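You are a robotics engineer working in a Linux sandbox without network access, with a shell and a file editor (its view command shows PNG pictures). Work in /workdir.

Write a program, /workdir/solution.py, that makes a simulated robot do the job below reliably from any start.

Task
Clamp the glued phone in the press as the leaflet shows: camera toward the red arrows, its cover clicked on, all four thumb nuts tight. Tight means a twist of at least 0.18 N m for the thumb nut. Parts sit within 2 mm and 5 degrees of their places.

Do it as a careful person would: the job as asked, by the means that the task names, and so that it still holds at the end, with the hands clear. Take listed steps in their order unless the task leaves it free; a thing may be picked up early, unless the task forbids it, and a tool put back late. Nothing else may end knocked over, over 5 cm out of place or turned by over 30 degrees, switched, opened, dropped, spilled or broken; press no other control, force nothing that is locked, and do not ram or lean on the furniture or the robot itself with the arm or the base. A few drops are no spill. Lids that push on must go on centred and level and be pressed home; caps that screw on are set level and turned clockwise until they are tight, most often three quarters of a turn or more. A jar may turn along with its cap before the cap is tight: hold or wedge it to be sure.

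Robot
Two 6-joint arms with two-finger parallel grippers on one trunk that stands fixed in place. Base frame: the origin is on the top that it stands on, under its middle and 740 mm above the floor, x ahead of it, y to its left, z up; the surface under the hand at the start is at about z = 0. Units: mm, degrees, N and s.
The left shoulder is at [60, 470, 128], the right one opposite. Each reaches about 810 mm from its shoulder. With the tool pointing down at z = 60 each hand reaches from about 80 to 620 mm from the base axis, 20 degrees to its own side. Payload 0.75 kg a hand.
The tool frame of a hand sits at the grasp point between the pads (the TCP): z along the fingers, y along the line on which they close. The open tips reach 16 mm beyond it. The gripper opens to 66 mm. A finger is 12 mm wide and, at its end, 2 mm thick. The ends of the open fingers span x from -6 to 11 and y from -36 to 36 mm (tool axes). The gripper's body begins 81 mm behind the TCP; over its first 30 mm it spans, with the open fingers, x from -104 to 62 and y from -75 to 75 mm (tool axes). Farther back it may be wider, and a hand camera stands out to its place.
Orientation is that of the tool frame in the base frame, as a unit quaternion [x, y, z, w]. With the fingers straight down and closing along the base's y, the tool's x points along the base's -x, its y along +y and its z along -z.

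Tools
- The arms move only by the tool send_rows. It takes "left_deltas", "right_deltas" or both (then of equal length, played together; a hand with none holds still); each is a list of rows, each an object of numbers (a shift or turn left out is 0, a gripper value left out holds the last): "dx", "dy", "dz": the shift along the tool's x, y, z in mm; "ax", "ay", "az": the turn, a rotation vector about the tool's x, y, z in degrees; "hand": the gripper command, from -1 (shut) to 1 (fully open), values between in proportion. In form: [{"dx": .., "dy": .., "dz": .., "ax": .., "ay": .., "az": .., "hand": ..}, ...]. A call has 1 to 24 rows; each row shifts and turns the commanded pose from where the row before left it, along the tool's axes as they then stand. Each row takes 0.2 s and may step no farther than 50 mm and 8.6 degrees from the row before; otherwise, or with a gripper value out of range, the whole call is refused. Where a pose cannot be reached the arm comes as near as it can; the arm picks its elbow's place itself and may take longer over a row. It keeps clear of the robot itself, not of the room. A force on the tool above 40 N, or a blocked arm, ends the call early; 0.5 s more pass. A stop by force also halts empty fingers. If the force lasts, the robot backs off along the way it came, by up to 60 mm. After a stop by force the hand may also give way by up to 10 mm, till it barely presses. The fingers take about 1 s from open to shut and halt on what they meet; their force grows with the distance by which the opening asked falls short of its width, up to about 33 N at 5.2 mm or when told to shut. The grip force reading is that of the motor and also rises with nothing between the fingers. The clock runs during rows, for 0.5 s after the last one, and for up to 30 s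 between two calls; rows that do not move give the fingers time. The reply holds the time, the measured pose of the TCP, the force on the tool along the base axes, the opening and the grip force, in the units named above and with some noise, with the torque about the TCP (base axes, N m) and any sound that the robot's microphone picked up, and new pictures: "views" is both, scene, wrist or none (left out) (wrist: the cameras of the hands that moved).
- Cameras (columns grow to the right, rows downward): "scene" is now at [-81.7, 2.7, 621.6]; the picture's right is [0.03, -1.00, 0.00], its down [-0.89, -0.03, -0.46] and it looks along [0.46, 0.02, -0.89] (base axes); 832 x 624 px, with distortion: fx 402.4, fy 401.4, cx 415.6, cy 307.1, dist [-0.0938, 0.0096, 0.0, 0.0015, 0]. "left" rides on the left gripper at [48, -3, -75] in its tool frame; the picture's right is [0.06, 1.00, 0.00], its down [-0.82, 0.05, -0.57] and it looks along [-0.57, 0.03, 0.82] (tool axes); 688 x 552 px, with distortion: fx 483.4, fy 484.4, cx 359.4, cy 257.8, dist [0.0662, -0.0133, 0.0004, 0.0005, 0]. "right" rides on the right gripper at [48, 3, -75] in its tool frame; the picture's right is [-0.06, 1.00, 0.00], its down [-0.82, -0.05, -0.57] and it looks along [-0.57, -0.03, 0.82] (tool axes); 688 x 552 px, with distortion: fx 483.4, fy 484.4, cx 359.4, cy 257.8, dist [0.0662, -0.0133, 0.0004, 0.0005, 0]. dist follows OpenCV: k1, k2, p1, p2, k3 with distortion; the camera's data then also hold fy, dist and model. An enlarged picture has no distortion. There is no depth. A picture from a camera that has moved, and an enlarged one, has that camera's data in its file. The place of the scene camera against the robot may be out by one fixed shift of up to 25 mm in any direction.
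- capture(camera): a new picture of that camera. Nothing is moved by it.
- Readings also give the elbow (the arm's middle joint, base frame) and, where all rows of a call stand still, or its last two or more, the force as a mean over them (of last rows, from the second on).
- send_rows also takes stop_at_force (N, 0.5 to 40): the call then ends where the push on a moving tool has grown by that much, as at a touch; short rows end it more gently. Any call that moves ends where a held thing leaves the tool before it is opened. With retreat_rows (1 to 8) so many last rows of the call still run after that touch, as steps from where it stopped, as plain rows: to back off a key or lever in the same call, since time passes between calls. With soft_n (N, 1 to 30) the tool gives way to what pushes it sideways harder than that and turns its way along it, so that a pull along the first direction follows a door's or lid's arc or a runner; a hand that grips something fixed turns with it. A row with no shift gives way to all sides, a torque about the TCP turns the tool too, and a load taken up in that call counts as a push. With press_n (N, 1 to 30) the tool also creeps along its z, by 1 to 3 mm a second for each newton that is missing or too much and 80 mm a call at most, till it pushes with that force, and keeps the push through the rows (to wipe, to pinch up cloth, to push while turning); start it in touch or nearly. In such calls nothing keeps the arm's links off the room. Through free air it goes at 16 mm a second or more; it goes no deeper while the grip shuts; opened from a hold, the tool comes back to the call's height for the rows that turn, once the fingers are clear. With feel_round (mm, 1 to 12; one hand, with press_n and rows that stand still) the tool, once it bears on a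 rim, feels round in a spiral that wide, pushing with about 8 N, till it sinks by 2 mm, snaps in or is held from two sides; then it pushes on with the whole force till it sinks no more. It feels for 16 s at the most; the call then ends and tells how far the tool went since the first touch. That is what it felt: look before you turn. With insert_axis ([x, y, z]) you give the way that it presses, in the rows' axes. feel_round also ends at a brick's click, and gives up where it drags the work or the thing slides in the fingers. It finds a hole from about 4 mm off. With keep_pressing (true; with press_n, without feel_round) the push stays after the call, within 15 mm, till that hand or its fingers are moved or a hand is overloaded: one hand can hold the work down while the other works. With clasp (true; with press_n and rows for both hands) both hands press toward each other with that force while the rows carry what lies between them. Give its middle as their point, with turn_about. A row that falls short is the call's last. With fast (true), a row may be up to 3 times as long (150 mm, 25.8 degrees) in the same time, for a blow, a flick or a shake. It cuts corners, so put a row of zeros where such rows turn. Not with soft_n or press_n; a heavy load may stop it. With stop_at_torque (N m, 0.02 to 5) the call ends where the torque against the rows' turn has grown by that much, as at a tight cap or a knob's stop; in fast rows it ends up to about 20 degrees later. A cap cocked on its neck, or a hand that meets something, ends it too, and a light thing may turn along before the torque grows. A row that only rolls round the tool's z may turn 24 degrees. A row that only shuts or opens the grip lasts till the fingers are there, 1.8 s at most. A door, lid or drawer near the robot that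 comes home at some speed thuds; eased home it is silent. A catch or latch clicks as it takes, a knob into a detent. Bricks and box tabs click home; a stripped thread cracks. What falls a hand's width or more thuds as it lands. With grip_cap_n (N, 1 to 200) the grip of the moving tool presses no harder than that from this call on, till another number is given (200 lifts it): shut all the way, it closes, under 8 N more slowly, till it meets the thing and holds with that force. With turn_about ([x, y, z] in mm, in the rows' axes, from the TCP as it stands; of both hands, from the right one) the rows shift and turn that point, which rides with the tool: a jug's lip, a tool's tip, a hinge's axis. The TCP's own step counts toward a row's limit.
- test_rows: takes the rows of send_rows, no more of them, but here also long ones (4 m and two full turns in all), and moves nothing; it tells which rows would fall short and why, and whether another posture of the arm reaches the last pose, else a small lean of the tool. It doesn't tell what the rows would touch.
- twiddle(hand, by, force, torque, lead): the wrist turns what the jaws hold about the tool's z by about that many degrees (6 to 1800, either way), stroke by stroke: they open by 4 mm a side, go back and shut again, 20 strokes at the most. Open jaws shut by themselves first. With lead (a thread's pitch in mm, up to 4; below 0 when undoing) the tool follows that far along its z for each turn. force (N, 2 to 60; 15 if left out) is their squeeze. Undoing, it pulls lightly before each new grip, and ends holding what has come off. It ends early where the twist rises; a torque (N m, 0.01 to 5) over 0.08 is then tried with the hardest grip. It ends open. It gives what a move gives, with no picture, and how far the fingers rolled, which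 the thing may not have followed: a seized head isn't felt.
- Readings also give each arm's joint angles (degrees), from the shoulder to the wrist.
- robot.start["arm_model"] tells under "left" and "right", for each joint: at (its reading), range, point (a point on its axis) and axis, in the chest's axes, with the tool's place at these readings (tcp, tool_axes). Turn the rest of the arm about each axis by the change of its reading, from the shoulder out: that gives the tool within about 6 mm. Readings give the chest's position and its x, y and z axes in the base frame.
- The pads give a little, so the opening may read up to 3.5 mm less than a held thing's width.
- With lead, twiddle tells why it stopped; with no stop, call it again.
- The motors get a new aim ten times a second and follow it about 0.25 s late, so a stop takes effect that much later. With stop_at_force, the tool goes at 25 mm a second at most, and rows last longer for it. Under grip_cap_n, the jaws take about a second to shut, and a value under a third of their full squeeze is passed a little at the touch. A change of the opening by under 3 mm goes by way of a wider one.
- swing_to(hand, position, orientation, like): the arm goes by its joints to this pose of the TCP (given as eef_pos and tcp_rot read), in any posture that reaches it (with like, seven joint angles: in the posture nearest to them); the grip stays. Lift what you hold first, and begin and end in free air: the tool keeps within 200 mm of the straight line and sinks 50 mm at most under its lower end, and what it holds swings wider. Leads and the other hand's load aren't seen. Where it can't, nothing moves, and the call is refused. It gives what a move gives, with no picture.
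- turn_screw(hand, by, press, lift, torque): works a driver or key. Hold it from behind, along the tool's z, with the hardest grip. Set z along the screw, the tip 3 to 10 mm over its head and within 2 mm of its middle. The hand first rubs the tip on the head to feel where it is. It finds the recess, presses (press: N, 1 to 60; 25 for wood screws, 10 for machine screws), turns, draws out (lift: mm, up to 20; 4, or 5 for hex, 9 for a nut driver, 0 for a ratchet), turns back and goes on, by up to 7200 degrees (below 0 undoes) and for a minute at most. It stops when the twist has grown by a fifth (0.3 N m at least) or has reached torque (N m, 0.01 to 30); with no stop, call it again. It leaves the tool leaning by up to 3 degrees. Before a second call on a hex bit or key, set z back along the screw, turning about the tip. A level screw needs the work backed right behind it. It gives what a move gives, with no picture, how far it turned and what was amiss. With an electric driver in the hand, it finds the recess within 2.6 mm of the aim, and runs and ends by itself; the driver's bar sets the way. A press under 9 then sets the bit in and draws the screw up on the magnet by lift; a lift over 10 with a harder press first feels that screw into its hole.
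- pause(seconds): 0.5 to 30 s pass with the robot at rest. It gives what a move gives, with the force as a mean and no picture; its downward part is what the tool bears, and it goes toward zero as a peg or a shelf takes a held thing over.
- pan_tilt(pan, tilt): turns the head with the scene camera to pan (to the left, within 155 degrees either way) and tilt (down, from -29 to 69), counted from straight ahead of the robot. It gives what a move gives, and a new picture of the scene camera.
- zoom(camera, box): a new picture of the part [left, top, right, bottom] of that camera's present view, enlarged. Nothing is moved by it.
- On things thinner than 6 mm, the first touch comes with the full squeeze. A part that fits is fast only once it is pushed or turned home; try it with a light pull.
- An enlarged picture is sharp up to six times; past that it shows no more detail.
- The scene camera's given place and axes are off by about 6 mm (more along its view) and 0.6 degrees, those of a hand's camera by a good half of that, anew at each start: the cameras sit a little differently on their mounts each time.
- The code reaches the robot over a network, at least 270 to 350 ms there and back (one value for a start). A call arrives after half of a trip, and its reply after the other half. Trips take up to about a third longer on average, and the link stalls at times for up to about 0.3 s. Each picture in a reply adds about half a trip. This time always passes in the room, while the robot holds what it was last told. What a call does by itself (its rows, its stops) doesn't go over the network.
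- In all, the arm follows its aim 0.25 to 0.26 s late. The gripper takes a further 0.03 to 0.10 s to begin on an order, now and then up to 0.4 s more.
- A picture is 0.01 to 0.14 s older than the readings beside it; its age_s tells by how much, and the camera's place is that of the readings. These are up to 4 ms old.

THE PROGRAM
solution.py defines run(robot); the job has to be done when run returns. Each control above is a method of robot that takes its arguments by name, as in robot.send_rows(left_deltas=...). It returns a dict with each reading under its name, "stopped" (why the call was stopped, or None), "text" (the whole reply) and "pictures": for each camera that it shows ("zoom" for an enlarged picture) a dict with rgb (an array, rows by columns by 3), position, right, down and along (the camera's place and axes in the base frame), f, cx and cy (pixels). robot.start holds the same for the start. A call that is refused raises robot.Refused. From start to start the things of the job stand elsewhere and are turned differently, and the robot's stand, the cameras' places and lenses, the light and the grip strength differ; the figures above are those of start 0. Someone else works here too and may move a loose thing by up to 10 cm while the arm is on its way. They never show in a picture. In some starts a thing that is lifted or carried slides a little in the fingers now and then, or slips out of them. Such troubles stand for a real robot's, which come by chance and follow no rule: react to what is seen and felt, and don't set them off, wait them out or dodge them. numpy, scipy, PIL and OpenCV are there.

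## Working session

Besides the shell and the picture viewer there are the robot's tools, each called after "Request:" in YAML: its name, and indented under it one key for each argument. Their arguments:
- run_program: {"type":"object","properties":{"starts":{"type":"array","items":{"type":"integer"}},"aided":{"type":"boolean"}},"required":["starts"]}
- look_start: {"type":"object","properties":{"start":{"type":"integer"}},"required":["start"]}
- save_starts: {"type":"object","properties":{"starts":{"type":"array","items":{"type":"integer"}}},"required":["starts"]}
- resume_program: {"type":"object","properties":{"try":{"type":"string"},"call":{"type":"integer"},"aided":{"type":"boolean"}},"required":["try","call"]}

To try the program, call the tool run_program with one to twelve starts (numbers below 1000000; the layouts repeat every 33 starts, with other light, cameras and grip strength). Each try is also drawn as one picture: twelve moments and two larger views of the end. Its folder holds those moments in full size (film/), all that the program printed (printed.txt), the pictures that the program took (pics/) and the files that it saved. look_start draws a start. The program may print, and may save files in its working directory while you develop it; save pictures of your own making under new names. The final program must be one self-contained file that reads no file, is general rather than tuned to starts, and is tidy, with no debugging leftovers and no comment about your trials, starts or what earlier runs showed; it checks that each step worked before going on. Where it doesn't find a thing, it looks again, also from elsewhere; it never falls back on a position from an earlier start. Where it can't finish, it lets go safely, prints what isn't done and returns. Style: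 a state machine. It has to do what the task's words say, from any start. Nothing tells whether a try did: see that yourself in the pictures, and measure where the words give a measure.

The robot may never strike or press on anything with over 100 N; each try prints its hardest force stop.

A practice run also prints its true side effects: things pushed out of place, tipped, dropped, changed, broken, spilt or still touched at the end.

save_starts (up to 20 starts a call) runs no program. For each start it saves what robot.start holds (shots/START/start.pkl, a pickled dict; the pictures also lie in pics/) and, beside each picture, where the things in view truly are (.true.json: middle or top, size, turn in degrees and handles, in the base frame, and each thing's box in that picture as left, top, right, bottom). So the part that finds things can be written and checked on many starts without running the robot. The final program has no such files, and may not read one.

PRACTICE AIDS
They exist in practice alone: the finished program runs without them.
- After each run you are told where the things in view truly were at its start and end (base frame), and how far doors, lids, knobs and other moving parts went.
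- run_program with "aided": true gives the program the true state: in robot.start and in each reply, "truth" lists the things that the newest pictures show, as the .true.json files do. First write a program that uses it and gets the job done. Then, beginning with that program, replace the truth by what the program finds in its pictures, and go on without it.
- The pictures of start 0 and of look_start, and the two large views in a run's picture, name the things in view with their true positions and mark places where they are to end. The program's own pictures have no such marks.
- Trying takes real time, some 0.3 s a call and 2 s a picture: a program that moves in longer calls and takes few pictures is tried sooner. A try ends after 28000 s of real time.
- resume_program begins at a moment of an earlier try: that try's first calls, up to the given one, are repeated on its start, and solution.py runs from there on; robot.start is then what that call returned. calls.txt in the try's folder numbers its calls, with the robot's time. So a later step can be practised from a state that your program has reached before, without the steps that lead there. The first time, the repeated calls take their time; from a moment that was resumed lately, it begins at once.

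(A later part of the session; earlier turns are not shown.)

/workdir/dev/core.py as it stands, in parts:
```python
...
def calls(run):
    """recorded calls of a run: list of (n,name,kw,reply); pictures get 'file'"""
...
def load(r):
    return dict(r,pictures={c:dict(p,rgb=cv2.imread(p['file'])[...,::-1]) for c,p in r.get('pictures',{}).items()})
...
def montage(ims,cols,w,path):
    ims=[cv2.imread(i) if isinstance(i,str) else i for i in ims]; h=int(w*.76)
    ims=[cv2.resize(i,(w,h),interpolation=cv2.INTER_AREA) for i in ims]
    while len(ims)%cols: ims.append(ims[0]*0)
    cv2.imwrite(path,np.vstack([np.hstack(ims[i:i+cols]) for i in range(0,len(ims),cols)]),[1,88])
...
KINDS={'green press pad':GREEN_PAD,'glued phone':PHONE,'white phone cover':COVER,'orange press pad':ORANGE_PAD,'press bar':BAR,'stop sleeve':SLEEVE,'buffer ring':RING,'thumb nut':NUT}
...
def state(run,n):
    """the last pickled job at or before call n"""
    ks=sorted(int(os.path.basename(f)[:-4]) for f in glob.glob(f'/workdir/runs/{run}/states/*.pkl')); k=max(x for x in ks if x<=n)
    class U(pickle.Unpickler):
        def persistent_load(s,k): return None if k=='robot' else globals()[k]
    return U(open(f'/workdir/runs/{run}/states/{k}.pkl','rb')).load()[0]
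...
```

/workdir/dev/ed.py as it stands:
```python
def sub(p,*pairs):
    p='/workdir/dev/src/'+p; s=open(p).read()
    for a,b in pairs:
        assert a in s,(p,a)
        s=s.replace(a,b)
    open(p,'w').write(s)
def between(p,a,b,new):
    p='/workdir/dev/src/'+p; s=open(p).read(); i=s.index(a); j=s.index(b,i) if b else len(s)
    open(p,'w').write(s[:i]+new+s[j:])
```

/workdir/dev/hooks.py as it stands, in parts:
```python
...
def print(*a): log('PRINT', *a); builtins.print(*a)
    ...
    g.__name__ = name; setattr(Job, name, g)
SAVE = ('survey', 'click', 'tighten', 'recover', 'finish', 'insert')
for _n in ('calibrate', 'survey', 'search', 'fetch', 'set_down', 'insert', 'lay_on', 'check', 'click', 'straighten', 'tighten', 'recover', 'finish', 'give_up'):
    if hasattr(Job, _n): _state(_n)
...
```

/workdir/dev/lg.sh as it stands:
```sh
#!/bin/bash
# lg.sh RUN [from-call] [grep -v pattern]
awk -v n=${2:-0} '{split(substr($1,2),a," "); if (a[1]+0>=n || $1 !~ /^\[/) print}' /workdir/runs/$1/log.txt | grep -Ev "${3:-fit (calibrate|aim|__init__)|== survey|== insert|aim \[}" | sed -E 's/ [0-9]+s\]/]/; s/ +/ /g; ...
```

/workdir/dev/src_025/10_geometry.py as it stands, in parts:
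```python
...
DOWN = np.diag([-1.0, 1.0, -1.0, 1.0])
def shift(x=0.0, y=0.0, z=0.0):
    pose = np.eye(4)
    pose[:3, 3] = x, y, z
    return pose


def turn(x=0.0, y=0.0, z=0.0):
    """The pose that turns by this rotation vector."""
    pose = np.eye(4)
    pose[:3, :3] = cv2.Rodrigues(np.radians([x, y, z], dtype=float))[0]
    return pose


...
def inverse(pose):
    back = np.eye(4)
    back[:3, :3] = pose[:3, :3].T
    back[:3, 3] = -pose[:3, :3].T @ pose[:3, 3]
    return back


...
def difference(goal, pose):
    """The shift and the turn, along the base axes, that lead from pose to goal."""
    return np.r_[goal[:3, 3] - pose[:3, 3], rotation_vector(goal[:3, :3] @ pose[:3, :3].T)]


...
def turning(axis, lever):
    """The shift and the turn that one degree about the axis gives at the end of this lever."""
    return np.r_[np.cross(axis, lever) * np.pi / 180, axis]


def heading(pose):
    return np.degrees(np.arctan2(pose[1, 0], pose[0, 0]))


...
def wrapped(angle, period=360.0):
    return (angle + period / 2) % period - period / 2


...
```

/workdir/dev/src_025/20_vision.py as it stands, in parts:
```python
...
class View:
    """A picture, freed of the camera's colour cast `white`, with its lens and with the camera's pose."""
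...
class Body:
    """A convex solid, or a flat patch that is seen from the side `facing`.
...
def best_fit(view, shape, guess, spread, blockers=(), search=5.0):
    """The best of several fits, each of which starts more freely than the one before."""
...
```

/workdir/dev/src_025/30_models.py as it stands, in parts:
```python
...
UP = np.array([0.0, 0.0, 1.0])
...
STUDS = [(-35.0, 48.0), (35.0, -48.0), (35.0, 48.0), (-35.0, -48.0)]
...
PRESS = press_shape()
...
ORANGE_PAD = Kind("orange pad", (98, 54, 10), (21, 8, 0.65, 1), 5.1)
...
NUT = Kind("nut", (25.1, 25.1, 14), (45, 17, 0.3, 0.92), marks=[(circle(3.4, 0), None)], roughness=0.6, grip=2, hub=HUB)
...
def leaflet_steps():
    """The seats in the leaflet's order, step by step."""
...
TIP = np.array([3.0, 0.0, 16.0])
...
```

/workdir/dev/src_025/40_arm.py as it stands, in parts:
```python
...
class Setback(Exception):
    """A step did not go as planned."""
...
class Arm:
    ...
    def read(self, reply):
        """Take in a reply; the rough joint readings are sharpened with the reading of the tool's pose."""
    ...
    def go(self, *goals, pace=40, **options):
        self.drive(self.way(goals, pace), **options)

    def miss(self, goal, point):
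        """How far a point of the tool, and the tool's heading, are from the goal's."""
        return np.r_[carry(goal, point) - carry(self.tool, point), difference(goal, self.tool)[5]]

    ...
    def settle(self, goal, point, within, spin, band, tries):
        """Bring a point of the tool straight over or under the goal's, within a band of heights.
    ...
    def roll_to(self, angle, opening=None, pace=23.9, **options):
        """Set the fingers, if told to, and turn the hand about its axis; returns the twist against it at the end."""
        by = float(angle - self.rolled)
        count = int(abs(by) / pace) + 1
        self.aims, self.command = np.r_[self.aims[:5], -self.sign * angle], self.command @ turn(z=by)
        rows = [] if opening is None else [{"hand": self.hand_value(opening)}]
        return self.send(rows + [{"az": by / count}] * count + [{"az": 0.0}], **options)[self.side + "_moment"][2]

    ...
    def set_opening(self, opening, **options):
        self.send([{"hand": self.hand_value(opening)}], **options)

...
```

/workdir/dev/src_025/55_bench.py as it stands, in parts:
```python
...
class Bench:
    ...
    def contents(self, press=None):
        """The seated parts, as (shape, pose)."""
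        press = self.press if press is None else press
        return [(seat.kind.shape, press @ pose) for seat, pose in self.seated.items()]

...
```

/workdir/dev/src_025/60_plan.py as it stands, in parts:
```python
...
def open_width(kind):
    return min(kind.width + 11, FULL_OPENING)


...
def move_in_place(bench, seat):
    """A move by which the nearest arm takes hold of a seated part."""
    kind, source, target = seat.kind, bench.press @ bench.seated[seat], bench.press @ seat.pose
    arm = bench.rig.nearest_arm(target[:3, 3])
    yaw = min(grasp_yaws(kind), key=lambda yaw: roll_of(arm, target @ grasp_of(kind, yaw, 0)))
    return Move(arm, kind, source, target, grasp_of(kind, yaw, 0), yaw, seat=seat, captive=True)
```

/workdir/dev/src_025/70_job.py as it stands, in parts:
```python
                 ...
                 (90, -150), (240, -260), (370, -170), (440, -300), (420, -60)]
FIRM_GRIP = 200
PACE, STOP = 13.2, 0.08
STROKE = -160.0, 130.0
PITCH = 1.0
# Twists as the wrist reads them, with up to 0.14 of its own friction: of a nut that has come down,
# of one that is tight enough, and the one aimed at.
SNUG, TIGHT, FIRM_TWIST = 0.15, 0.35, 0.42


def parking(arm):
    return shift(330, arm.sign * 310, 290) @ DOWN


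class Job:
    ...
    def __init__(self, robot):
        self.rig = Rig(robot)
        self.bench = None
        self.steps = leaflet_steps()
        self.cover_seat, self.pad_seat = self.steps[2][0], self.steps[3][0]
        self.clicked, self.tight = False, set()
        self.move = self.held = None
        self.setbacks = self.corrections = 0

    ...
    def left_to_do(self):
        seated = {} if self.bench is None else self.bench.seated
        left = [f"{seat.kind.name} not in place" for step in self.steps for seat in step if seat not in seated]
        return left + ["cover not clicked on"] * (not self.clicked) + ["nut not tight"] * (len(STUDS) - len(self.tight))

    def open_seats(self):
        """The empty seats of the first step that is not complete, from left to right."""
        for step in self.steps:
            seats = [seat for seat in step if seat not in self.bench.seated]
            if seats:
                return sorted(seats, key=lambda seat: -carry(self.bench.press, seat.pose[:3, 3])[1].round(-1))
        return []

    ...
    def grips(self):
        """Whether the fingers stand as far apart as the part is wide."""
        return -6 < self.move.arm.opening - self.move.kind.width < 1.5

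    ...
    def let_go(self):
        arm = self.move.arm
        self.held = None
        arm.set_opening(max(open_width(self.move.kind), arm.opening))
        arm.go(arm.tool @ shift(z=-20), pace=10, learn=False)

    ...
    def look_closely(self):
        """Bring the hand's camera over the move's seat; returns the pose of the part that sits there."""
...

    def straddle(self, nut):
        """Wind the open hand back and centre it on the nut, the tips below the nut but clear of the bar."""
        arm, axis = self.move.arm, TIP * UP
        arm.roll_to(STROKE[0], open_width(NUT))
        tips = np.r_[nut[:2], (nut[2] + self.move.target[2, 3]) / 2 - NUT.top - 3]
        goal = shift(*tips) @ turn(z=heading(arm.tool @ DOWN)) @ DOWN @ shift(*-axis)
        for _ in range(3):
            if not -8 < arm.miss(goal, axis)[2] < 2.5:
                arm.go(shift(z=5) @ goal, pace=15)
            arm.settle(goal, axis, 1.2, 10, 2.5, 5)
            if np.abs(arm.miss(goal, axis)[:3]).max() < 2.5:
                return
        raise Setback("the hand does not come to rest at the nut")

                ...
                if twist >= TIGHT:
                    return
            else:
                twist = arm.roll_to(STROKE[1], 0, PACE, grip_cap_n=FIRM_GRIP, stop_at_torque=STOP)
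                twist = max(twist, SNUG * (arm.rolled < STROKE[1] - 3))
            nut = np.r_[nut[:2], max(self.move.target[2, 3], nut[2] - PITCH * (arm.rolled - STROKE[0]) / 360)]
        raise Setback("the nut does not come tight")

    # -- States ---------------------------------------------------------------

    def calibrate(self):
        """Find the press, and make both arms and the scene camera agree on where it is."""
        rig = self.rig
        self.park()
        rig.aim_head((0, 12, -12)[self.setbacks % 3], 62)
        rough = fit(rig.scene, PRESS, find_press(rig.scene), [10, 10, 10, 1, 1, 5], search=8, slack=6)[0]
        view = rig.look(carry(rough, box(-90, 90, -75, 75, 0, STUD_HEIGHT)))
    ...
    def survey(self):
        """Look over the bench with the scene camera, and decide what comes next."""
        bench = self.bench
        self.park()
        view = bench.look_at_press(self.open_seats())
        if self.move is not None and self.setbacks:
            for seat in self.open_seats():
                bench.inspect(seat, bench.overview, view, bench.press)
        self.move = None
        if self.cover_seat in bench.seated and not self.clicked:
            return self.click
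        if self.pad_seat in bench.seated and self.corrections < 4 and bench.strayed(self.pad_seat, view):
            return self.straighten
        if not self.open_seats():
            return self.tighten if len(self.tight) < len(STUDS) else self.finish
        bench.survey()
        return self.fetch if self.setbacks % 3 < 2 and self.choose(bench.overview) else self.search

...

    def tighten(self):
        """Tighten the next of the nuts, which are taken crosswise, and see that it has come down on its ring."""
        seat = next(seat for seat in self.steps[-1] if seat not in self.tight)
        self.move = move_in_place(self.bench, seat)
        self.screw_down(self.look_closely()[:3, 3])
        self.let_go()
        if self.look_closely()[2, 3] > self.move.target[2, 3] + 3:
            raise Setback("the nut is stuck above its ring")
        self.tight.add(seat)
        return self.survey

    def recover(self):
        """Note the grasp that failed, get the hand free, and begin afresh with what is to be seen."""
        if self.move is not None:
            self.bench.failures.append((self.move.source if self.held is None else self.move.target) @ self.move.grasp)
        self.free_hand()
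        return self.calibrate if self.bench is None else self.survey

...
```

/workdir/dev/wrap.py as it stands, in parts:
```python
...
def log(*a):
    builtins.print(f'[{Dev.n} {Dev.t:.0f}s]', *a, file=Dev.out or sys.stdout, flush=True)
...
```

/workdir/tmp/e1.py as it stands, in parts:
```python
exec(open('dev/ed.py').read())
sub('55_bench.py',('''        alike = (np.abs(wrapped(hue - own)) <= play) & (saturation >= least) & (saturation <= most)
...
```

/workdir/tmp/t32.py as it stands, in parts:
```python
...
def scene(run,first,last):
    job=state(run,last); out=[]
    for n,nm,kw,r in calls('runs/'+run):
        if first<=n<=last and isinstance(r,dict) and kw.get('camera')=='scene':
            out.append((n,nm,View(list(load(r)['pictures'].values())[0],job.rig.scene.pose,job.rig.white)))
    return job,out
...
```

```bash
cd /workdir; python3 - <<'E'
exec(open('dev/ed.py').read())
f='70_job.py'
between(f,'FIRM_GRIP = 200','def parking','''FIRM_GRIP = 200
PITCH = 1.0
# A stroke on a nut: the hand's angles at its start and end, degrees a row, and the rise in twist that ends it.
STROKE, STROKE_PACE, RESISTANCE = (-160.0, 130.0), 13.2, 0.08
# Twists as the wrist reads them, with some 0.08 of its own friction on top of the nut's: the least that counts
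# as tight, one that is ample, and the one at which the hand stops turning.
TIGHT, AMPLE, UTMOST = 0.3, 0.35, 0.42


''')
between(f,'    def straddle(self, nut):','    # -- States','''    def straddle(self, nut, angle):
        """Turn the open hand to this angle and centre it on the nut, the tips below the nut but clear of the bar."""
        arm, axis = self.move.arm, TIP * UP
        arm.roll_to(angle, open_width(NUT))
        tips = np.r_[nut[:2], (nut[2] + self.move.target[2, 3]) / 2 - NUT.top - 3]
        goal = shift(*tips) @ turn(z=heading(arm.tool @ DOWN)) @ DOWN @ shift(*-axis)
        for _ in range(3):
            if not -8 < arm.miss(goal, axis)[2] < 2.5:
                arm.go(shift(z=5) @ goal, pace=15)
            arm.settle(goal, axis, 1.2, 10, 2.5, 5)
            if np.abs(arm.miss(goal, axis)[:3]).max() < 2.5:
                return
        raise Setback("the hand does not come to rest at the nut")

    def wrench(self):
        """Grip the nut and turn it on by small steps while the grip holds; returns the greatest twist that lasted."""
        arm = self.move.arm
        arm.set_opening(0, grip_cap_n=FIRM_GRIP)
        start, twists = arm.tool, [0, 0]
        while len(twists) < 20 and max(twists) - 0.12 < twists[-1] < UTMOST:
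            twist = arm.roll_to(arm.rolled + 2.5)
            if np.hypot(*arm.miss(start, TIP * UP)[:2]) > 1.5 or not self.grips():
                break
            twists.append(twist)
        lasting = np.convolve(twists, np.ones(3) / 3).max()
        return max(lasting, AMPLE) if twists[-1] >= UTMOST and lasting >= TIGHT else lasting

    def is_down(self, nut):
        return nut[2] < self.move.target[2, 3] + 2.5

''')
between(f,'    def tighten(self):','    def recover(self):','''    def run_down(self):
        """Run the next of the nuts, which are taken crosswise, down its stud by long strokes, till it resists."""
        seat = self.loose[0]
        self.loose = self.loose[1:] + [seat]
        self.move = move_in_place(self.bench, seat)
        arm, nut = self.move.arm, self.look_closely()[:3, 3]
        for _ in range(12):
            self.straddle(nut, STROKE[0])
            arm.roll_to(STROKE[1], 0, STROKE_PACE, grip_cap_n=FIRM_GRIP, stop_at_torque=RESISTANCE)
            if arm.adrift:
                self.flats = arm.rolled
                self.let_go()
                return self.draw_up
            nut[2] = max(self.move.target[2, 3], nut[2] - PITCH * np.ptp(STROKE) / 360)
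        raise Setback("the nut does not come down")

    def draw_up(self):
        """Draw the nut up tight, with a fresh grip a little farther on wherever the fingers slip over its corners."""
        arm, nut = self.move.arm, self.look_closely()[:3, 3]
        if not self.is_down(nut):
            raise Setback("the nut resists above its ring")
        angle, twists = self.flats - 5, [0]
        while len(twists) <= 6 and max(twists) < AMPLE:
            self.straddle(nut, wrapped(angle, 180))
            twists.append(self.wrench())
            angle = arm.rolled + 10
        self.let_go()
        if max(twists) < TIGHT or not self.is_down(self.look_closely()[:3, 3]):
            raise Setback("the nut has not come tight")
        self.loose.remove(self.move.seat)
        return self.survey

''')
sub(f,('self.clicked, self.tight = False, set()\n        self.move = self.held = None','self.clicked, self.loose = False, list(self.steps[-1])\n        self.move = self.held = self.flats = None'),
('["nut not tight"] * (len(STUDS) - len(self.tight))','["nut not tight"] * len(self.loose)'),
('return self.tighten if len(self.tight) < len(STUDS) else self.finish','return self.run_down if self.loose else self.finish'))
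E
sed -i "s/'straighten', 'tighten', 'recover'/'straighten', 'run_down', 'draw_up', 'recover'/; s/SAVE = ('survey', 'click', 'tighten'/SAVE = ('survey', 'click', 'run_down'/" dev/hooks.py
grep -E "strayed|== straighten|inspect orange" runs/025_start14/log.txt | cut -c1-190 | tail -32
```

```text
[139 257s]    inspect orange pad [ 0.23  0.12 -0.00  0.10] TRUE [310.0, 25.0, 35.0] yaw -90.0 tilt 0 press [306.44  24.80] -0.08
[140 257s]    strayed False [0.25 0.13 0.10] TRUE [310.0, 25.0, 35.0] yaw -90.0 tilt 0 TRUE [310.0, 24.0, 26.0] yaw -90.0 tilt 0
[161 295s]    strayed False [0.25 0.13 0.10] TRUE [310.0, 25.0, 35.0] yaw -90.0 tilt 0 TRUE [310.0, 24.0, 26.0] yaw -90.0 tilt 0
[180 332s]    strayed False [0.24 0.14 0.09] TRUE [310.0, 25.0, 35.0] yaw -90.0 tilt 0 TRUE [310.0, 24.0, 26.0] yaw -90.0 tilt 0
[206 378s]    strayed False [0.24 0.14 0.08] TRUE [310.0, 25.0, 35.0] yaw -90.0 tilt 0 TRUE [310.0, 24.0, 26.0] yaw -90.0 tilt 0
[228 417s]    strayed False [0.25 0.16 0.09] TRUE [310.0, 25.0, 35.0] yaw -90.0 tilt 0 TRUE [310.0, 24.0, 26.0] yaw -90.0 tilt 0
[247 453s]    strayed False [0.29 0.19 0.12] TRUE [310.0, 25.0, 35.0] yaw -90.0 tilt 0 TRUE [310.0, 24.0, 26.0] yaw -90.0 tilt 0
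[270 495s]    strayed False [0.31 0.19 0.15] TRUE [310.0, 25.0, 35.0] yaw -90.0 tilt 0 TRUE [310.0, 24.0, 26.0] yaw -90.0 tilt 0
[291 534s]    strayed False [0.40 0.20 0.06] TRUE [310.0, 25.0, 35.0] yaw -90.0 tilt 0 TRUE [310.0, 24.0, 26.0] yaw -90.0 tilt 0
[320 587s]    strayed False [0.27 0.17 0.22] TRUE [310.0, 25.0, 35.0] yaw -90.0 tilt 0 TRUE [310.0, 24.0, 26.0] yaw -90.0 tilt 0
[336 619s]    strayed False [0.25 0.17 0.18] TRUE [310.0, 25.0, 35.0] yaw -90.0 tilt 0 TRUE [310.0, 24.0, 26.0] yaw -90.0 tilt 0
[357 655s]    strayed False [0.29 0.17 0.23] TRUE [310.0, 25.0, 35.0] yaw -90.0 tilt 0 TRUE [310.0, 24.0, 26.0] yaw -90.0 tilt 0
[383 702s]    strayed False [0.29 0.20 0.25] TRUE [310.0, 25.0, 35.0] yaw -90.0 tilt 0 TRUE [310.0, 24.0, 26.0] yaw -90.0 tilt 0
[405 740s]    strayed False [0.26 0.50 0.45] TRUE [310.0, 25.0, 35.0] yaw -90.0 tilt 0 TRUE [310.0, 24.0, 26.0] yaw -90.0 tilt 0
[430 785s]    strayed False [0.31 0.50 0.49] TRUE [310.0, 25.0, 35.0] yaw -90.0 tilt 0 TRUE [311.0, 24.0, 26.0] yaw -90.0 tilt 0
[449 821s]    strayed False [0.32 0.51 0.42] TRUE [310.0, 25.0, 35.0] yaw -90.0 tilt 0 TRUE [311.0, 24.0, 26.0] yaw -90.0 tilt 0
[459 843s]    strayed False [0.31 0.51 0.42] TRUE [310.0, 25.0, 35.0] yaw -90.0 tilt 0 TRUE [311.0, 24.0, 26.0] yaw -90.0 tilt 0
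[483 884s]    strayed False [0.30 0.50 0.41] TRUE [310.0, 25.0, 35.0] yaw -90.0 tilt 0 TRUE [311.0, 24.0, 26.0] yaw -90.0 tilt 0
[539 1042s]    strayed False [0.29 0.51 0.41] TRUE [310.0, 25.0, 35.0] yaw -90.0 tilt 0 TRUE [311.0, 24.0, 26.0] yaw -90.0 tilt 0
[588 1181s]    strayed False [0.30 0.51 0.42] TRUE [310.0, 25.0, 35.0] yaw -90.0 tilt 0 TRUE [311.0, 24.0, 26.0] yaw -90.0 tilt 0
[609 1214s]    strayed False [0.40 0.50 0.33] TRUE [310.0, 25.0, 35.0] yaw -90.0 tilt 0 TRUE [311.0, 24.0, 26.0] yaw -90.0 tilt 0
[660 1377s]    strayed True [2.86 0.52 0.51] TRUE [311.0, 26.0, 35.0] yaw -90.0 tilt 0 TRUE [311.0, 25.0, 26.0] yaw -90.0 tilt 0
[660 1377s] == straighten 
[675 1403s]    strayed True [-1.67 -0.46 -0.11] TRUE [309.0, 25.0, 35.0] yaw -91.0 tilt 0 TRUE [310.0, 25.0, 26.0] yaw -90.0 tilt 0
[675 1403s] == straighten 
[689 1427s]    strayed True [-0.89 -1.30  0.37] TRUE [310.0, 24.0, 35.0] yaw -91.0 tilt 0 TRUE [311.0, 25.0, 26.0] yaw -90.0 tilt 0
[689 1427s] == straighten 
[703 1453s]    strayed True [-2.10 -2.13  0.04] TRUE [308.0, 23.0, 35.0] yaw -91.0 tilt 0 TRUE [311.0, 26.0, 26.0] yaw -91.0 tilt 0
[703 1453s] == straighten 
```

```bash
cd /workdir; python3 - <<'E'
exec(open('dev/ed.py').read())
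sub('70_job.py',('''        lasting = np.convolve(twists, np.ones(3) / 3).max()
        return max(lasting, AMPLE) if twists[-1] >= UTMOST and lasting >= TIGHT else lasting
''','''        return twists[-1] if twists[-1] >= UTMOST else np.convolve(twists, np.ones(3) / 3).max()
'''))
E
ls runs/025_start14/dbg | awk -F_ '$1>=609 && $1<=720' | tr '\n' ' '; ls runs/025_start14/states | sort -n | tr '\n' ' '; cat tmp/t34.py 2>/dev/null | head -30
```

```text
0609_1464_look_at_press.jpg 0609_1465_locate.jpg 0611_1466_sight_press.jpg 0611_1467_locate.jpg 0660_1468_look_at_press.jpg 0660_1469_locate.jpg 0662_1470_take_hold.jpg 0675_1471_look_at_press.jpg 0675_1472_locate.jpg 0677_1473_take_hold.jpg 0689_1474_look_at_press.jpg 0689_1475_locate.jpg 0691_1476_take_hold.jpg 0703_1477_look_at_press.jpg 0703_1478_locate.jpg 0705_1479_take_hold.jpg 0718_1480_look_at_press.jpg 0720_1481_sight_press.jpg 0720_1482_locate.jpg 48.pkl 57.pkl 67.pkl 76.pkl 86.pkl 98.pkl 112.pkl 113.pkl 116.pkl 127.pkl 139.pkl 151.pkl 160.pkl 169.pkl 179.pkl 192.pkl 205.pkl 215.pkl 227.pkl 236.pkl 246.pkl 257.pkl 269.pkl 289.pkl 299.pkl 319.pkl 334.pkl 346.pkl 356.pkl 369.pkl 382.pkl 392.pkl 404.pkl 418.pkl 429.pkl 440.pkl 448.pkl 454.pkl 456.pkl 468.pkl 482.pkl 537.pkl 586.pkl 598.pkl 608.pkl 609.pkl 654.pkl 656.pkl 673.pkl 687.pkl 701.pkl 714.pkl 716.pkl 718.pkl 744.pkl 746.pkl 823.pkl 825.pkl 830.pkl 880.pkl 882.pkl 939.pkl 941.pkl 995.pkl 997.pkl exec(open('/workdir/dev/core.py').read())
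import re
D=[]
for run in sorted(glob.glob('runs/025_*')):
    L=open(f'{run}/log.txt').read(); T0=int(re.search(r'\[(\d+) \d+s\] == tighten',L)[1])
    ns=[int(x) for x in re.findall(r'\[(\d+) \d+s\] +set_opening 0 ->',L) if int(x)>T0]
    C=calls(run); tr=None; 
    for i,(n,name,kw,r) in enumerate(C):
        if not isinstance(r,dict): continue
        if r.get('truth'): tr=r['truth']; tn=n
        if n in ns and name=='send_rows':
            side='left' if 'left_deltas' in kw else 'right'; t=tr['things'] if isinstance(tr,dict) else tr
            p=np.array(r[side+'_eef_pos']); R=Rotation.from_quat(r[side+'_tcp_rot']).as_matrix()
            N=[x for x in t if x['name']=='thumb nut' and np.hypot(*(np.array(x['centre'])-p)[:2])<35]
            if N and r[side+'_gripper_width']<27: D.append((run[9:],side,n-tn,N[0]['yaw'],np.degrees(np.arctan2(R[1,1],R[0,1])),r[side+'_gripper_width']))
print(len(D), np.bincount([d[2] for d in D])[:10])
a=np.array([d[3]-d[4] for d in D]); w=np.array([d[5] for d in D])
for k in (4,6,8,10,12,16,20,24):
    A=np.c_[np.cos(np.radians(a*k)),np.sin(np.radians(a*k)),np.ones(len(a))]; c,res=np.linalg.lstsq(A,w,rcond=None)[:2]; print(k,c,np.sqrt(res/len(a)))
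for key in sorted({d[:2] for d in D}): print(key,' '.join(f'{(d[3]-d[4])%360:.0f}:{d[5]}' for d in D if d[:2]==key))
```

```bash
cd /workdir; python3 - <<'E'
exec(open('dev/core.py').read())
d='runs/025_start14/dbg/'
montage([d+'0609_1465_locate.jpg',d+'0660_1469_locate.jpg',d+'0675_1472_locate.jpg',d+'0703_1478_locate.jpg'],2,700,'tmp/m.jpg')
E
```

```text
(no output)
```

View /workdir/tmp/m.jpg

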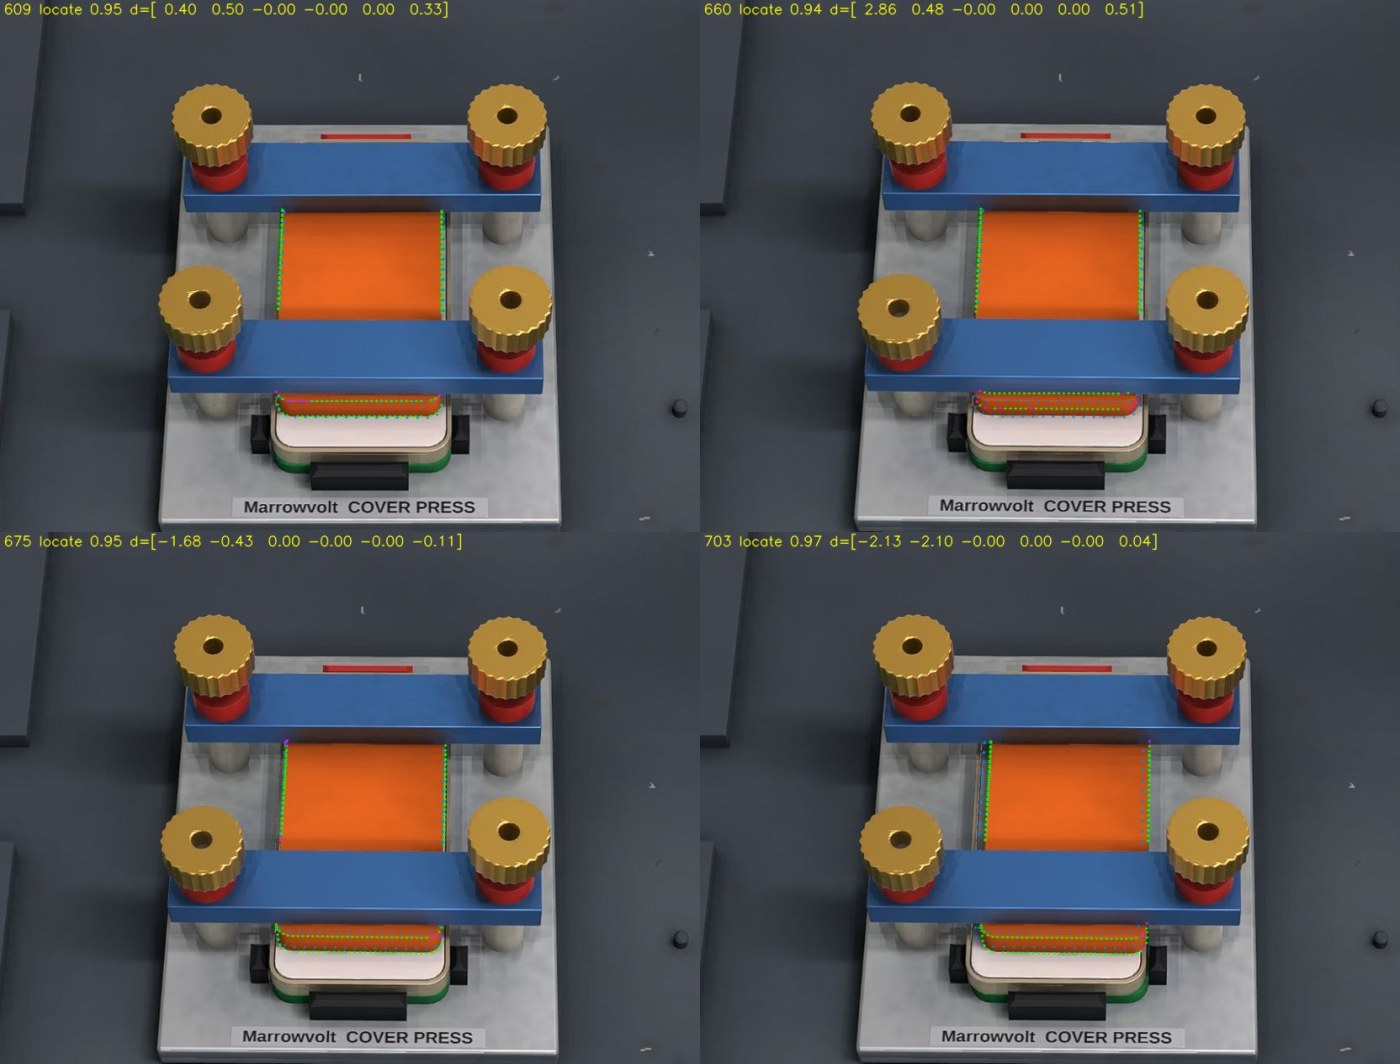

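```bash
cd /workdir; cat > tmp/t36.py <<'E'
exec(open('/workdir/dev/core.py').read())
import re
# collect strayed pictures
items=[]
for run in sorted(glob.glob('runs/025_*')):
    name=os.path.basename(run); L=open(f'{run}/log.txt').read()
    rows=re.findall(r'\[(\d+) \d+s\] +strayed (\w+) \[(.*?)\]',L)
    C={e[0]:e for e in calls(run)}
    pick=rows[::4]+[r for r in rows if r[1]=='True']+rows[-2:]
    for n,flag,d in pick:
        n=int(n); e=C[n]
        if e[1]!='zoom': continue
        job=state(name,n-1); b=job.bench
        p=load(e[3])['pictures']['zoom']; v=View(p,job.rig.scene.pose,job.rig.white)
        seats=job.open_seats(); blockers=b.contents()+[(s.kind.shape,b.press@s.pose) for s in seats]
        press=best_fit(v,PRESS,b.press,[3,3,0,0,0,1],blockers,4)[0]
        others=[(o.kind.name,press@pose) for o,pose in b.seated.items() if o is not job.pad_seat]
        items.append((name,n,np.array(d.split(),float),p['file'],{k:x for k,x in p.items() if k!='rgb'},job.rig.scene.pose,job.rig.white,press,others))
pickle.dump(items,open('tmp/pad.pkl','wb')); print(len(items))
E
time python3 tmp/t36.py
cat > tmp/t37.py <<'E'
exec(open('/workdir/dev/core.py').read())
items=pickle.load(open('tmp/pad.pkl','rb')); K={k.name:k for k in KINDS.values()}
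seat=leaflet_steps()[3][0]; rng=np.random.default_rng(0)
face=ORANGE_PAD.shape[1]
V={'old':[Body(ORANGE_PAD.corners),face],'tint':[Body(ORANGE_PAD.corners,np.array([0.1,0,-0.8])),face],'sil':[Body(ORANGE_PAD.corners,np.array([0.1,0,-0.8]))]}
R={k:[] for k in V}
for name,n,d,f,p,eye,white,press,others in items:
    v=View(dict(p,rgb=cv2.imread(f)[...,::-1]),eye,white); bl=[(PRESS,press)]+[(K[k].shape,q) for k,q in others]
    G=[(0,0,0),(2.7,0,0),(-2.7,0,0),(0,3,2),(5,-4,-3),(-5,2,3)]
    out=''
    for k,shape in V.items():
        r=[best_fit(v,shape,press@shift(x,y)@seat.pose@turn(z=a),[2,2,0,0,0,2],bl,10) for x,y,a in G]
        D=np.array([difference(inverse(press)@q,seat.pose)[[0,1,5]] for q,s in r]); m=np.median(D,0); bad=np.abs(D-m).max(1)>0.7
        R[k].append((bad.sum(),sum(s>0.75 for (q,s),b in zip(r,bad) if b),np.median([s for q,s in r]),*(m-d)))
        if bad.any(): out+=f' {k}: {m} bad {[(tuple(x.round(1).tolist()),round(s,2)) for x,(q,s),b in zip(D,r,bad) if b][:2]}' if k!='old' else ''
    if out: print(name,n,d,out[:230])
for k in V: A=np.array(R[k]); print(k,A[:,:2].sum(0),A[:,2].min(),np.median(A[:,2]),np.median(A[:,3:],0),np.percentile(np.abs(A[:,3:]),95,axis=0))
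E
time python3 tmp/t37.py | tail -30
```

```text
104
025_start22 474 [ 0.05  0.11 -0.26]  tint: [ 0.06  0.21 -0.36] bad [((-5.5, 0.2, -0.3), 0.67)]
025_start22 943 [ 0.04  0.16 -0.41]  tint: [ 0.04  0.23 -0.47] bad [((-5.4, 0.2, -0.4), 0.72)]
025_start25 318 [-0.88 -0.96 -1.14]  sil: [-0.75 -0.63 -1.19] bad [((-0.8, -1.2, -0.2), 0.81), ((-0.8, -1.2, -0.1), 0.82)]
025_start25 752 [-0.86 -0.69 -0.84]  tint: [-0.85 -0.63 -0.94] bad [((-6.6, -0.5, -1.0), 0.65)]
025_start25 752 [-0.86 -0.69 -0.84]  tint: [-0.85 -0.63 -0.94] bad [((-6.6, -0.5, -1.0), 0.65)]
025_start25 817 [-0.85 -0.68 -0.85]  tint: [-0.85 -0.61 -0.94] bad [((-6.6, -0.5, -0.9), 0.61)]
025_start29 466 [0.04 0.35 0.12]  tint: [0.04 0.41 0.10] bad [((-5.7, 0.4, -0.0), 0.73)]
025_start29 554 [0.03 0.35 0.08]  tint: [0.03 0.41 0.05] bad [((-5.7, 0.4, 0.1), 0.71)]
025_start29 747 [0.06 0.35 0.06]  tint: [0.06 0.41 0.04] bad [((-5.6, 0.3, 0.7), 0.66)]
025_start29 815 [0.05 0.33 0.03]  tint: [0.05 0.40 0.09] bad [((-5.6, 0.3, 0.9), 0.63)]
025_start29 862 [0.03 0.35 0.04]  tint: [0.03 0.43 0.07] bad [((-5.7, 0.5, -0.1), 0.68)]
025_start3 302 [ 0.09 -0.27 -0.58]  tint: [ 0.01 -0.21 -0.44] bad [((3.4, -0.2, -0.3), 0.56)]
025_start3 484 [ 0.09 -0.27 -0.58]  tint: [-0.04  0.13 -0.12] bad [((3.4, 0.1, -0.1), 0.58)]
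025_start3 727 [-0.01 -0.56 -0.53]  tint: [ 0.01 -0.49 -0.76] bad [((3.3, -0.5, -0.8), 0.65)]
025_start3 727 [-0.01 -0.56 -0.53]  tint: [ 0.01 -0.49 -0.76] bad [((3.3, -0.5, -0.8), 0.65)]
025_start3 783 [ 0.05  0.08 -0.19]  tint: [ 0.07  0.16 -0.29] bad [((3.3, 0.2, -0.2), 0.68)]
025_start30 291 [0.32 0.05 0.11]  tint: [0.33 0.13 0.11] bad [((-5.5, 0.1, 0.1), 0.67)]
025_start30 377 [0.29 0.37 0.41]  tint: [0.29 0.45 0.40] bad [((-5.5, 0.4, 0.5), 0.64)]
025_start30 492 [0.32 0.35 0.45]  tint: [0.30 0.42 0.42] bad [((-5.5, 0.4, 0.5), 0.6)]
025_start30 646 [0.33 0.37 0.55]  tint: [0.32 0.43 0.51] bad [((-5.5, 0.4, 0.6), 0.6)]
025_start30 722 [0.27 0.34 0.48]  tint: [0.26 0.39 0.48] bad [((-5.5, 0.3, 0.5), 0.61)]
025_start8 324 [-0.25  0.38  0.03]  tint: [-0.24  0.45  0.09] bad [((-5.8, 0.5, -0.2), 0.67)]
025_start8 399 [-0.24  0.42  0.07]  tint: [-0.24  0.49  0.12] bad [((-5.8, 0.5, -0.1), 0.66)]
025_start8 635 [-0.34  0.66  0.28]  tint: [-0.34  0.73  0.33] bad [((-5.9, 0.7, 0.1), 0.65)]
025_start8 802 [-0.36  0.63  0.30]  tint: [-0.36  0.71  0.31] bad [((-5.9, 0.6, 0.7), 0.6)]
025_start8 744 [-0.34  0.68  0.29]  tint: [-0.34  0.74  0.34] bad [((-5.9, 0.7, 0.2), 0.64)]
025_start8 802 [-0.36  0.63  0.30]  tint: [-0.36  0.71  0.31] bad [((-5.9, 0.6, 0.7), 0.6)]
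old [182.00  64.00] 0.6608264042083828 0.9414364035087719 [ 0.00 -0.00  0.00] [0.06 0.09 0.25]
tint [67.00  0.00] 0.7408007405693127 0.9173765909872722 [ 0.00  0.08 -0.02] [0.06 0.20 0.22]
sil [2.00 2.00] 0.7733333333333333 0.9681528662420382 [ 0.11  0.20 -0.02] [0.18 0.33 0.24]
real	1m31.430s
user	1m20.738s
sys	0m2.566s

real	7m3.662s
user	6m56.563s
sys	0m1.681s
```

```bash
cd /workdir; dev/lg.sh 025_start14 660 | awk -F'[][]' '$2<=720' | cut -c1-150; for r in 3 20; do echo "## $r"; grep -A14 "== straighten" runs/025_start$r/log.txt | sed -E 's/ +/ /g' | cut -c1-130; done
```

```text
[660] fit look_at_press 0.80 [0.36 0.68 0.00 -0.00 -0.00 -0.48]
[660] fit locate 0.94 [2.86 0.48 -0.00 0.00 0.00 0.51]
[660] strayed True [2.86 0.52 0.51] TRUE [311.0, 26.0, 35.0] yaw -90.0 tilt 0 TRUE [311.0, 25.0, 26.0] yaw -90.0 tilt 0
[660] == straighten 
[662] fit take_hold 1.00 [0.00 -0.13 0.08 -0.00 -0.12 0.00]
[663] settle [0.01 -0.36 1.11 -0.11]
[664] edge [1.39 1.34 -2.75 0.39] tilt [0.58 -0.22] {'learn': False}
[665] edge [1.98 1.16 -1.01 0.44] tilt [0.34 -0.15] {'learn': False}
[666] edge [2.64 1.34 0.18 0.42] tilt [0.36 -0.13] {'learn': False}
[667] set_opening 0 -> 52.7
[668] edge [-2.77 -0.62 1.49 -0.43] tilt [0.12 -0.15] {'down': np.False_}
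[669] edge [-3.32 -1.16 1.24 -0.11] tilt [0.22 -0.67] {'down': np.False_}
[670] edge [-3.86 -1.88 1.20 -0.04] tilt [0.37 -1.17] {'down': np.False_}
[671] edge [-3.84 -2.46 1.18 -0.28] tilt [0.60 -1.88] {'down': np.False_}
[671] settle [-1.10 -1.34 -0.32 -0.28]
[672] set_opening 65 -> 64.9
[675] fit look_at_press 0.80 [0.06 0.00 0.00 -0.00 -0.00 -0.01]
[675] fit locate 0.95 [-1.68 -0.43 0.00 -0.00 -0.00 -0.11]
[675] strayed True [-1.67 -0.46 -0.11] TRUE [309.0, 25.0, 35.0] yaw -91.0 tilt 0 TRUE [310.0, 25.0, 26.0] yaw -90.0 tilt 0
[675] == straighten 
[677] fit take_hold 1.00 [0.01 -0.16 0.87 0.02 0.40 0.52]
[679] edge [0.63 -0.05 3.04 -0.05] tilt [0.12 -0.33] {'down': np.False_}
[679] settle [0.63 -0.05 1.04 -0.05]
[680] edge [-0.67 0.69 1.30 -0.13] tilt [0.08 -0.34] {'learn': False}
[681] set_opening 0 -> 52.8
[682] edge [1.54 0.55 1.59 0.17] tilt [0.05 0.18] {'down': np.False_}
[683] edge [2.04 0.82 1.63 0.16] tilt [0.09 0.20] {'down': np.False_}
[684] edge [2.47 1.03 1.52 0.18] tilt [0.10 0.29] {'down': np.False_}
[685] edge [2.67 1.02 1.44 0.12] tilt [-0.20 0.83] {'down': np.False_}
[685] settle [0.97 0.33 -0.06 0.12]
[686] set_opening 65 -> 64.9
[689] fit look_at_press 0.80 [0.11 -0.02 0.00 -0.00 0.00 0.00]
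[689] fit locate 0.95 [-0.91 -1.28 -0.00 -0.00 -0.00 0.37]
[689] strayed True [-0.89 -1.30 0.37] TRUE [310.0, 24.0, 35.0] yaw -91.0 tilt 0 TRUE [311.0, 25.0, 26.0] yaw -90.0 tilt 0
[689] == straighten 
[691] fit take_hold 1.00 [-0.01 -0.21 -0.29 -0.00 -0.29 -0.15]
[692] settle [-0.61 0.32 0.62 -0.09]
[693] edge [0.84 1.26 1.06 -0.20] tilt [-0.20 -0.40] {'learn': False}
[694] edge [-0.45 -0.95 1.70 -0.01] tilt [-0.79 -0.08] {'learn': False}
[695] set_opening 0 -> 53.1
[696] edge [0.78 1.27 1.42 -0.30] tilt [-0.08 0.13] {'down': np.False_}
[697] edge [1.10 1.73 1.39 -0.14] tilt [-0.20 0.27] {'down': np.False_}
[698] edge [1.55 1.90 1.01 -0.13] tilt [-0.46 0.48] {'down': np.False_}
[699] edge [1.97 2.20 1.06 -0.17] tilt [-0.63 0.61] {'down': np.False_}
[699] settle [0.98 0.84 -0.44 -0.17]
[700] set_opening 65 -> 64.9
[703] fit look_at_press 0.78 [-0.06 0.30 0.00 -0.00 -0.00 -0.01]
[703] fit locate 0.97 [-2.13 -2.10 -0.00 0.00 -0.00 0.04]
[703] strayed True [-2.10 -2.13 0.04] TRUE [308.0, 23.0, 35.0] yaw -91.0 tilt 0 TRUE [311.0, 26.0, 26.0] yaw -91.0 tilt 0
[703] == straighten 
[705] fit take_hold 1.00 [-0.01 -0.31 0.04 -0.01 -0.49 -0.09]
[707] edge [1.52 -0.09 5.18 0.26] tilt [-0.07 -0.74] {'down': np.False_}
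[708] edge [-0.78 -1.75 5.63 0.08] tilt [-0.41 -0.26] {'down': np.False_}
[709] edge [0.33 0.47 6.05 -0.03] tilt [0.21 -0.64] {'down': np.False_}
[710] settle [-0.75 -1.35 -2.79 0.07]
[711] edge [-0.35 1.18 0.35 -0.05] tilt [0.29 0.09] {'learn': False}
[712] edge [0.65 -1.70 2.66 0.28] tilt [-0.58 -0.25] {'learn': False}
[713] edge [0.45 0.08 3.38 -0.30] tilt [0.05 -0.47] {'learn': False}
[714] set_opening 0 -> 58.3
[714] PRINT Setback in straighten: the fingers did not close on the orange pad.
[714] == recover orange pad left from [305.00 23.23 35.00] t0 to [307.13 25.33 35.00] lean 0 cost 0.0 seat
[715] set_opening 65 -> 64.4
[718] fit look_at_press 0.81 [-0.03 -0.07 0.00 -0.00 -0.00 -0.02]
[718] == tighten 
[718] PARAMS 13.2 0.04
[720] fit sight_press 0.95 [0.04 1.24 0.05 0.03 0.01 0.39]
[720] fit locate 0.92 [0.14 -0.04 -3.99 0.00 0.00 -0.00]
[720] inspect nut [0.14 -0.04 -0.99 -0.00] TRUE [276.0, 74.0, 66.0] yaw -88.0 tilt 0 press [307.10 25.26] -0.92
## 3
[227 415s] == straighten 
[229 422s] fit take_hold 1.00 [ 0.14 -0.30 0.16 -0.11 -0.20 0.09]
[231 425s] edge [ 1.96 -2.03 2.44 0.16] tilt [-0.88 -0.42] {'down': np.False_}
[232 426s] edge [ 0.30 -0.94 2.80 -0.23] tilt [-0.59 -0.03] {'down': np.False_}
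[232 426s] settle [ 0.30 -0.94 0.80 -0.23]
[233 428s] edge [-0.13 0.14 -1.25 -0.30] tilt [-0.21 0.17] {'learn': False}
[234 430s] edge [ 0.52 -0.73 0.44 -0.22] tilt [-0.38 0.06] {'learn': False}
[235 432s] set_opening 0 -> 52.9
[237 434s] edge [ 0.44 -0.40 0.60 -0.16] tilt [-0.12 -0.03] {'down': np.True_}
[238 436s] edge [ 0.55 -0.52 0.95 -0.15] tilt [-0.15 -0.05] {'down': np.False_}
[239 437s] edge [0.08 0.25 1.46 0.36] tilt [0.03 0.14] {'down': np.False_}
[239 437s] settle [-0.14 0.46 -0.04 0.36]
[240 438s] set_opening 65 -> 64.9
[241 440s] == survey orange pad left from [315.97 32.33 35.00] t0 to [312.57 29.18 35.00] lean 0 cost 0.0 seat
[243 444s] fit look_at_press 0.70 [ 0.00 -0.01 0.00 -0.00 -0.00 0.00]
## 20
[279 540s] == straighten 
[281 546s] fit take_hold 1.00 [ 0.07 -0.49 0.22 -0.29 -0.44 0.02]
[282 548s] settle [ 0.11 -0.45 0.90 -0.07]
[283 550s] edge [ 0.48 -1.08 0.53 -0.10] tilt [-0.19 -0.23] {'learn': False}
[284 552s] set_opening 0 -> 52.8
[286 555s] edge [-0.13 0.42 0.21 -0.00] tilt [ 0.09 -0.03] {'down': np.False_}
[287 556s] edge [-0.32 0.06 0.62 0.01] tilt [-0.04 -0.01] {'down': np.False_}
[287 556s] settle [-0.32 0.06 -0.88 0.01]
[288 557s] set_opening 65 -> 65.0
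[289 559s] == survey orange pad left from [313.93 29.28 35.00] t0 to [310.14 25.77 35.00] lean 0 cost 0.0 seat
[291 563s] fit look_at_press 0.64 [ 0.01 -0.00 0.00 -0.00 0.00 0.00]
[291 563s] fit locate 1.00 [ 0.43 0.50 -0.00 -0.00 0.00 -0.09]
[291 563s] strayed False [ 0.43 0.49 -0.09] TRUE [310.0, 25.0, 35.0] yaw 90.0 tilt 0 TRUE [311.0, 24.0, 26.0] yaw -90.0 tilt 0
[293 563s] == fetch bar right from [ 435.48 -120.43 10.90] t0 to [345.14 25.91 45.90] lean 12 cost 3.9 seat
[295 572s] fit take_hold 0.94 [ 0.53 -2.95 -3.26 0.95 -0.08 -0.20]
```

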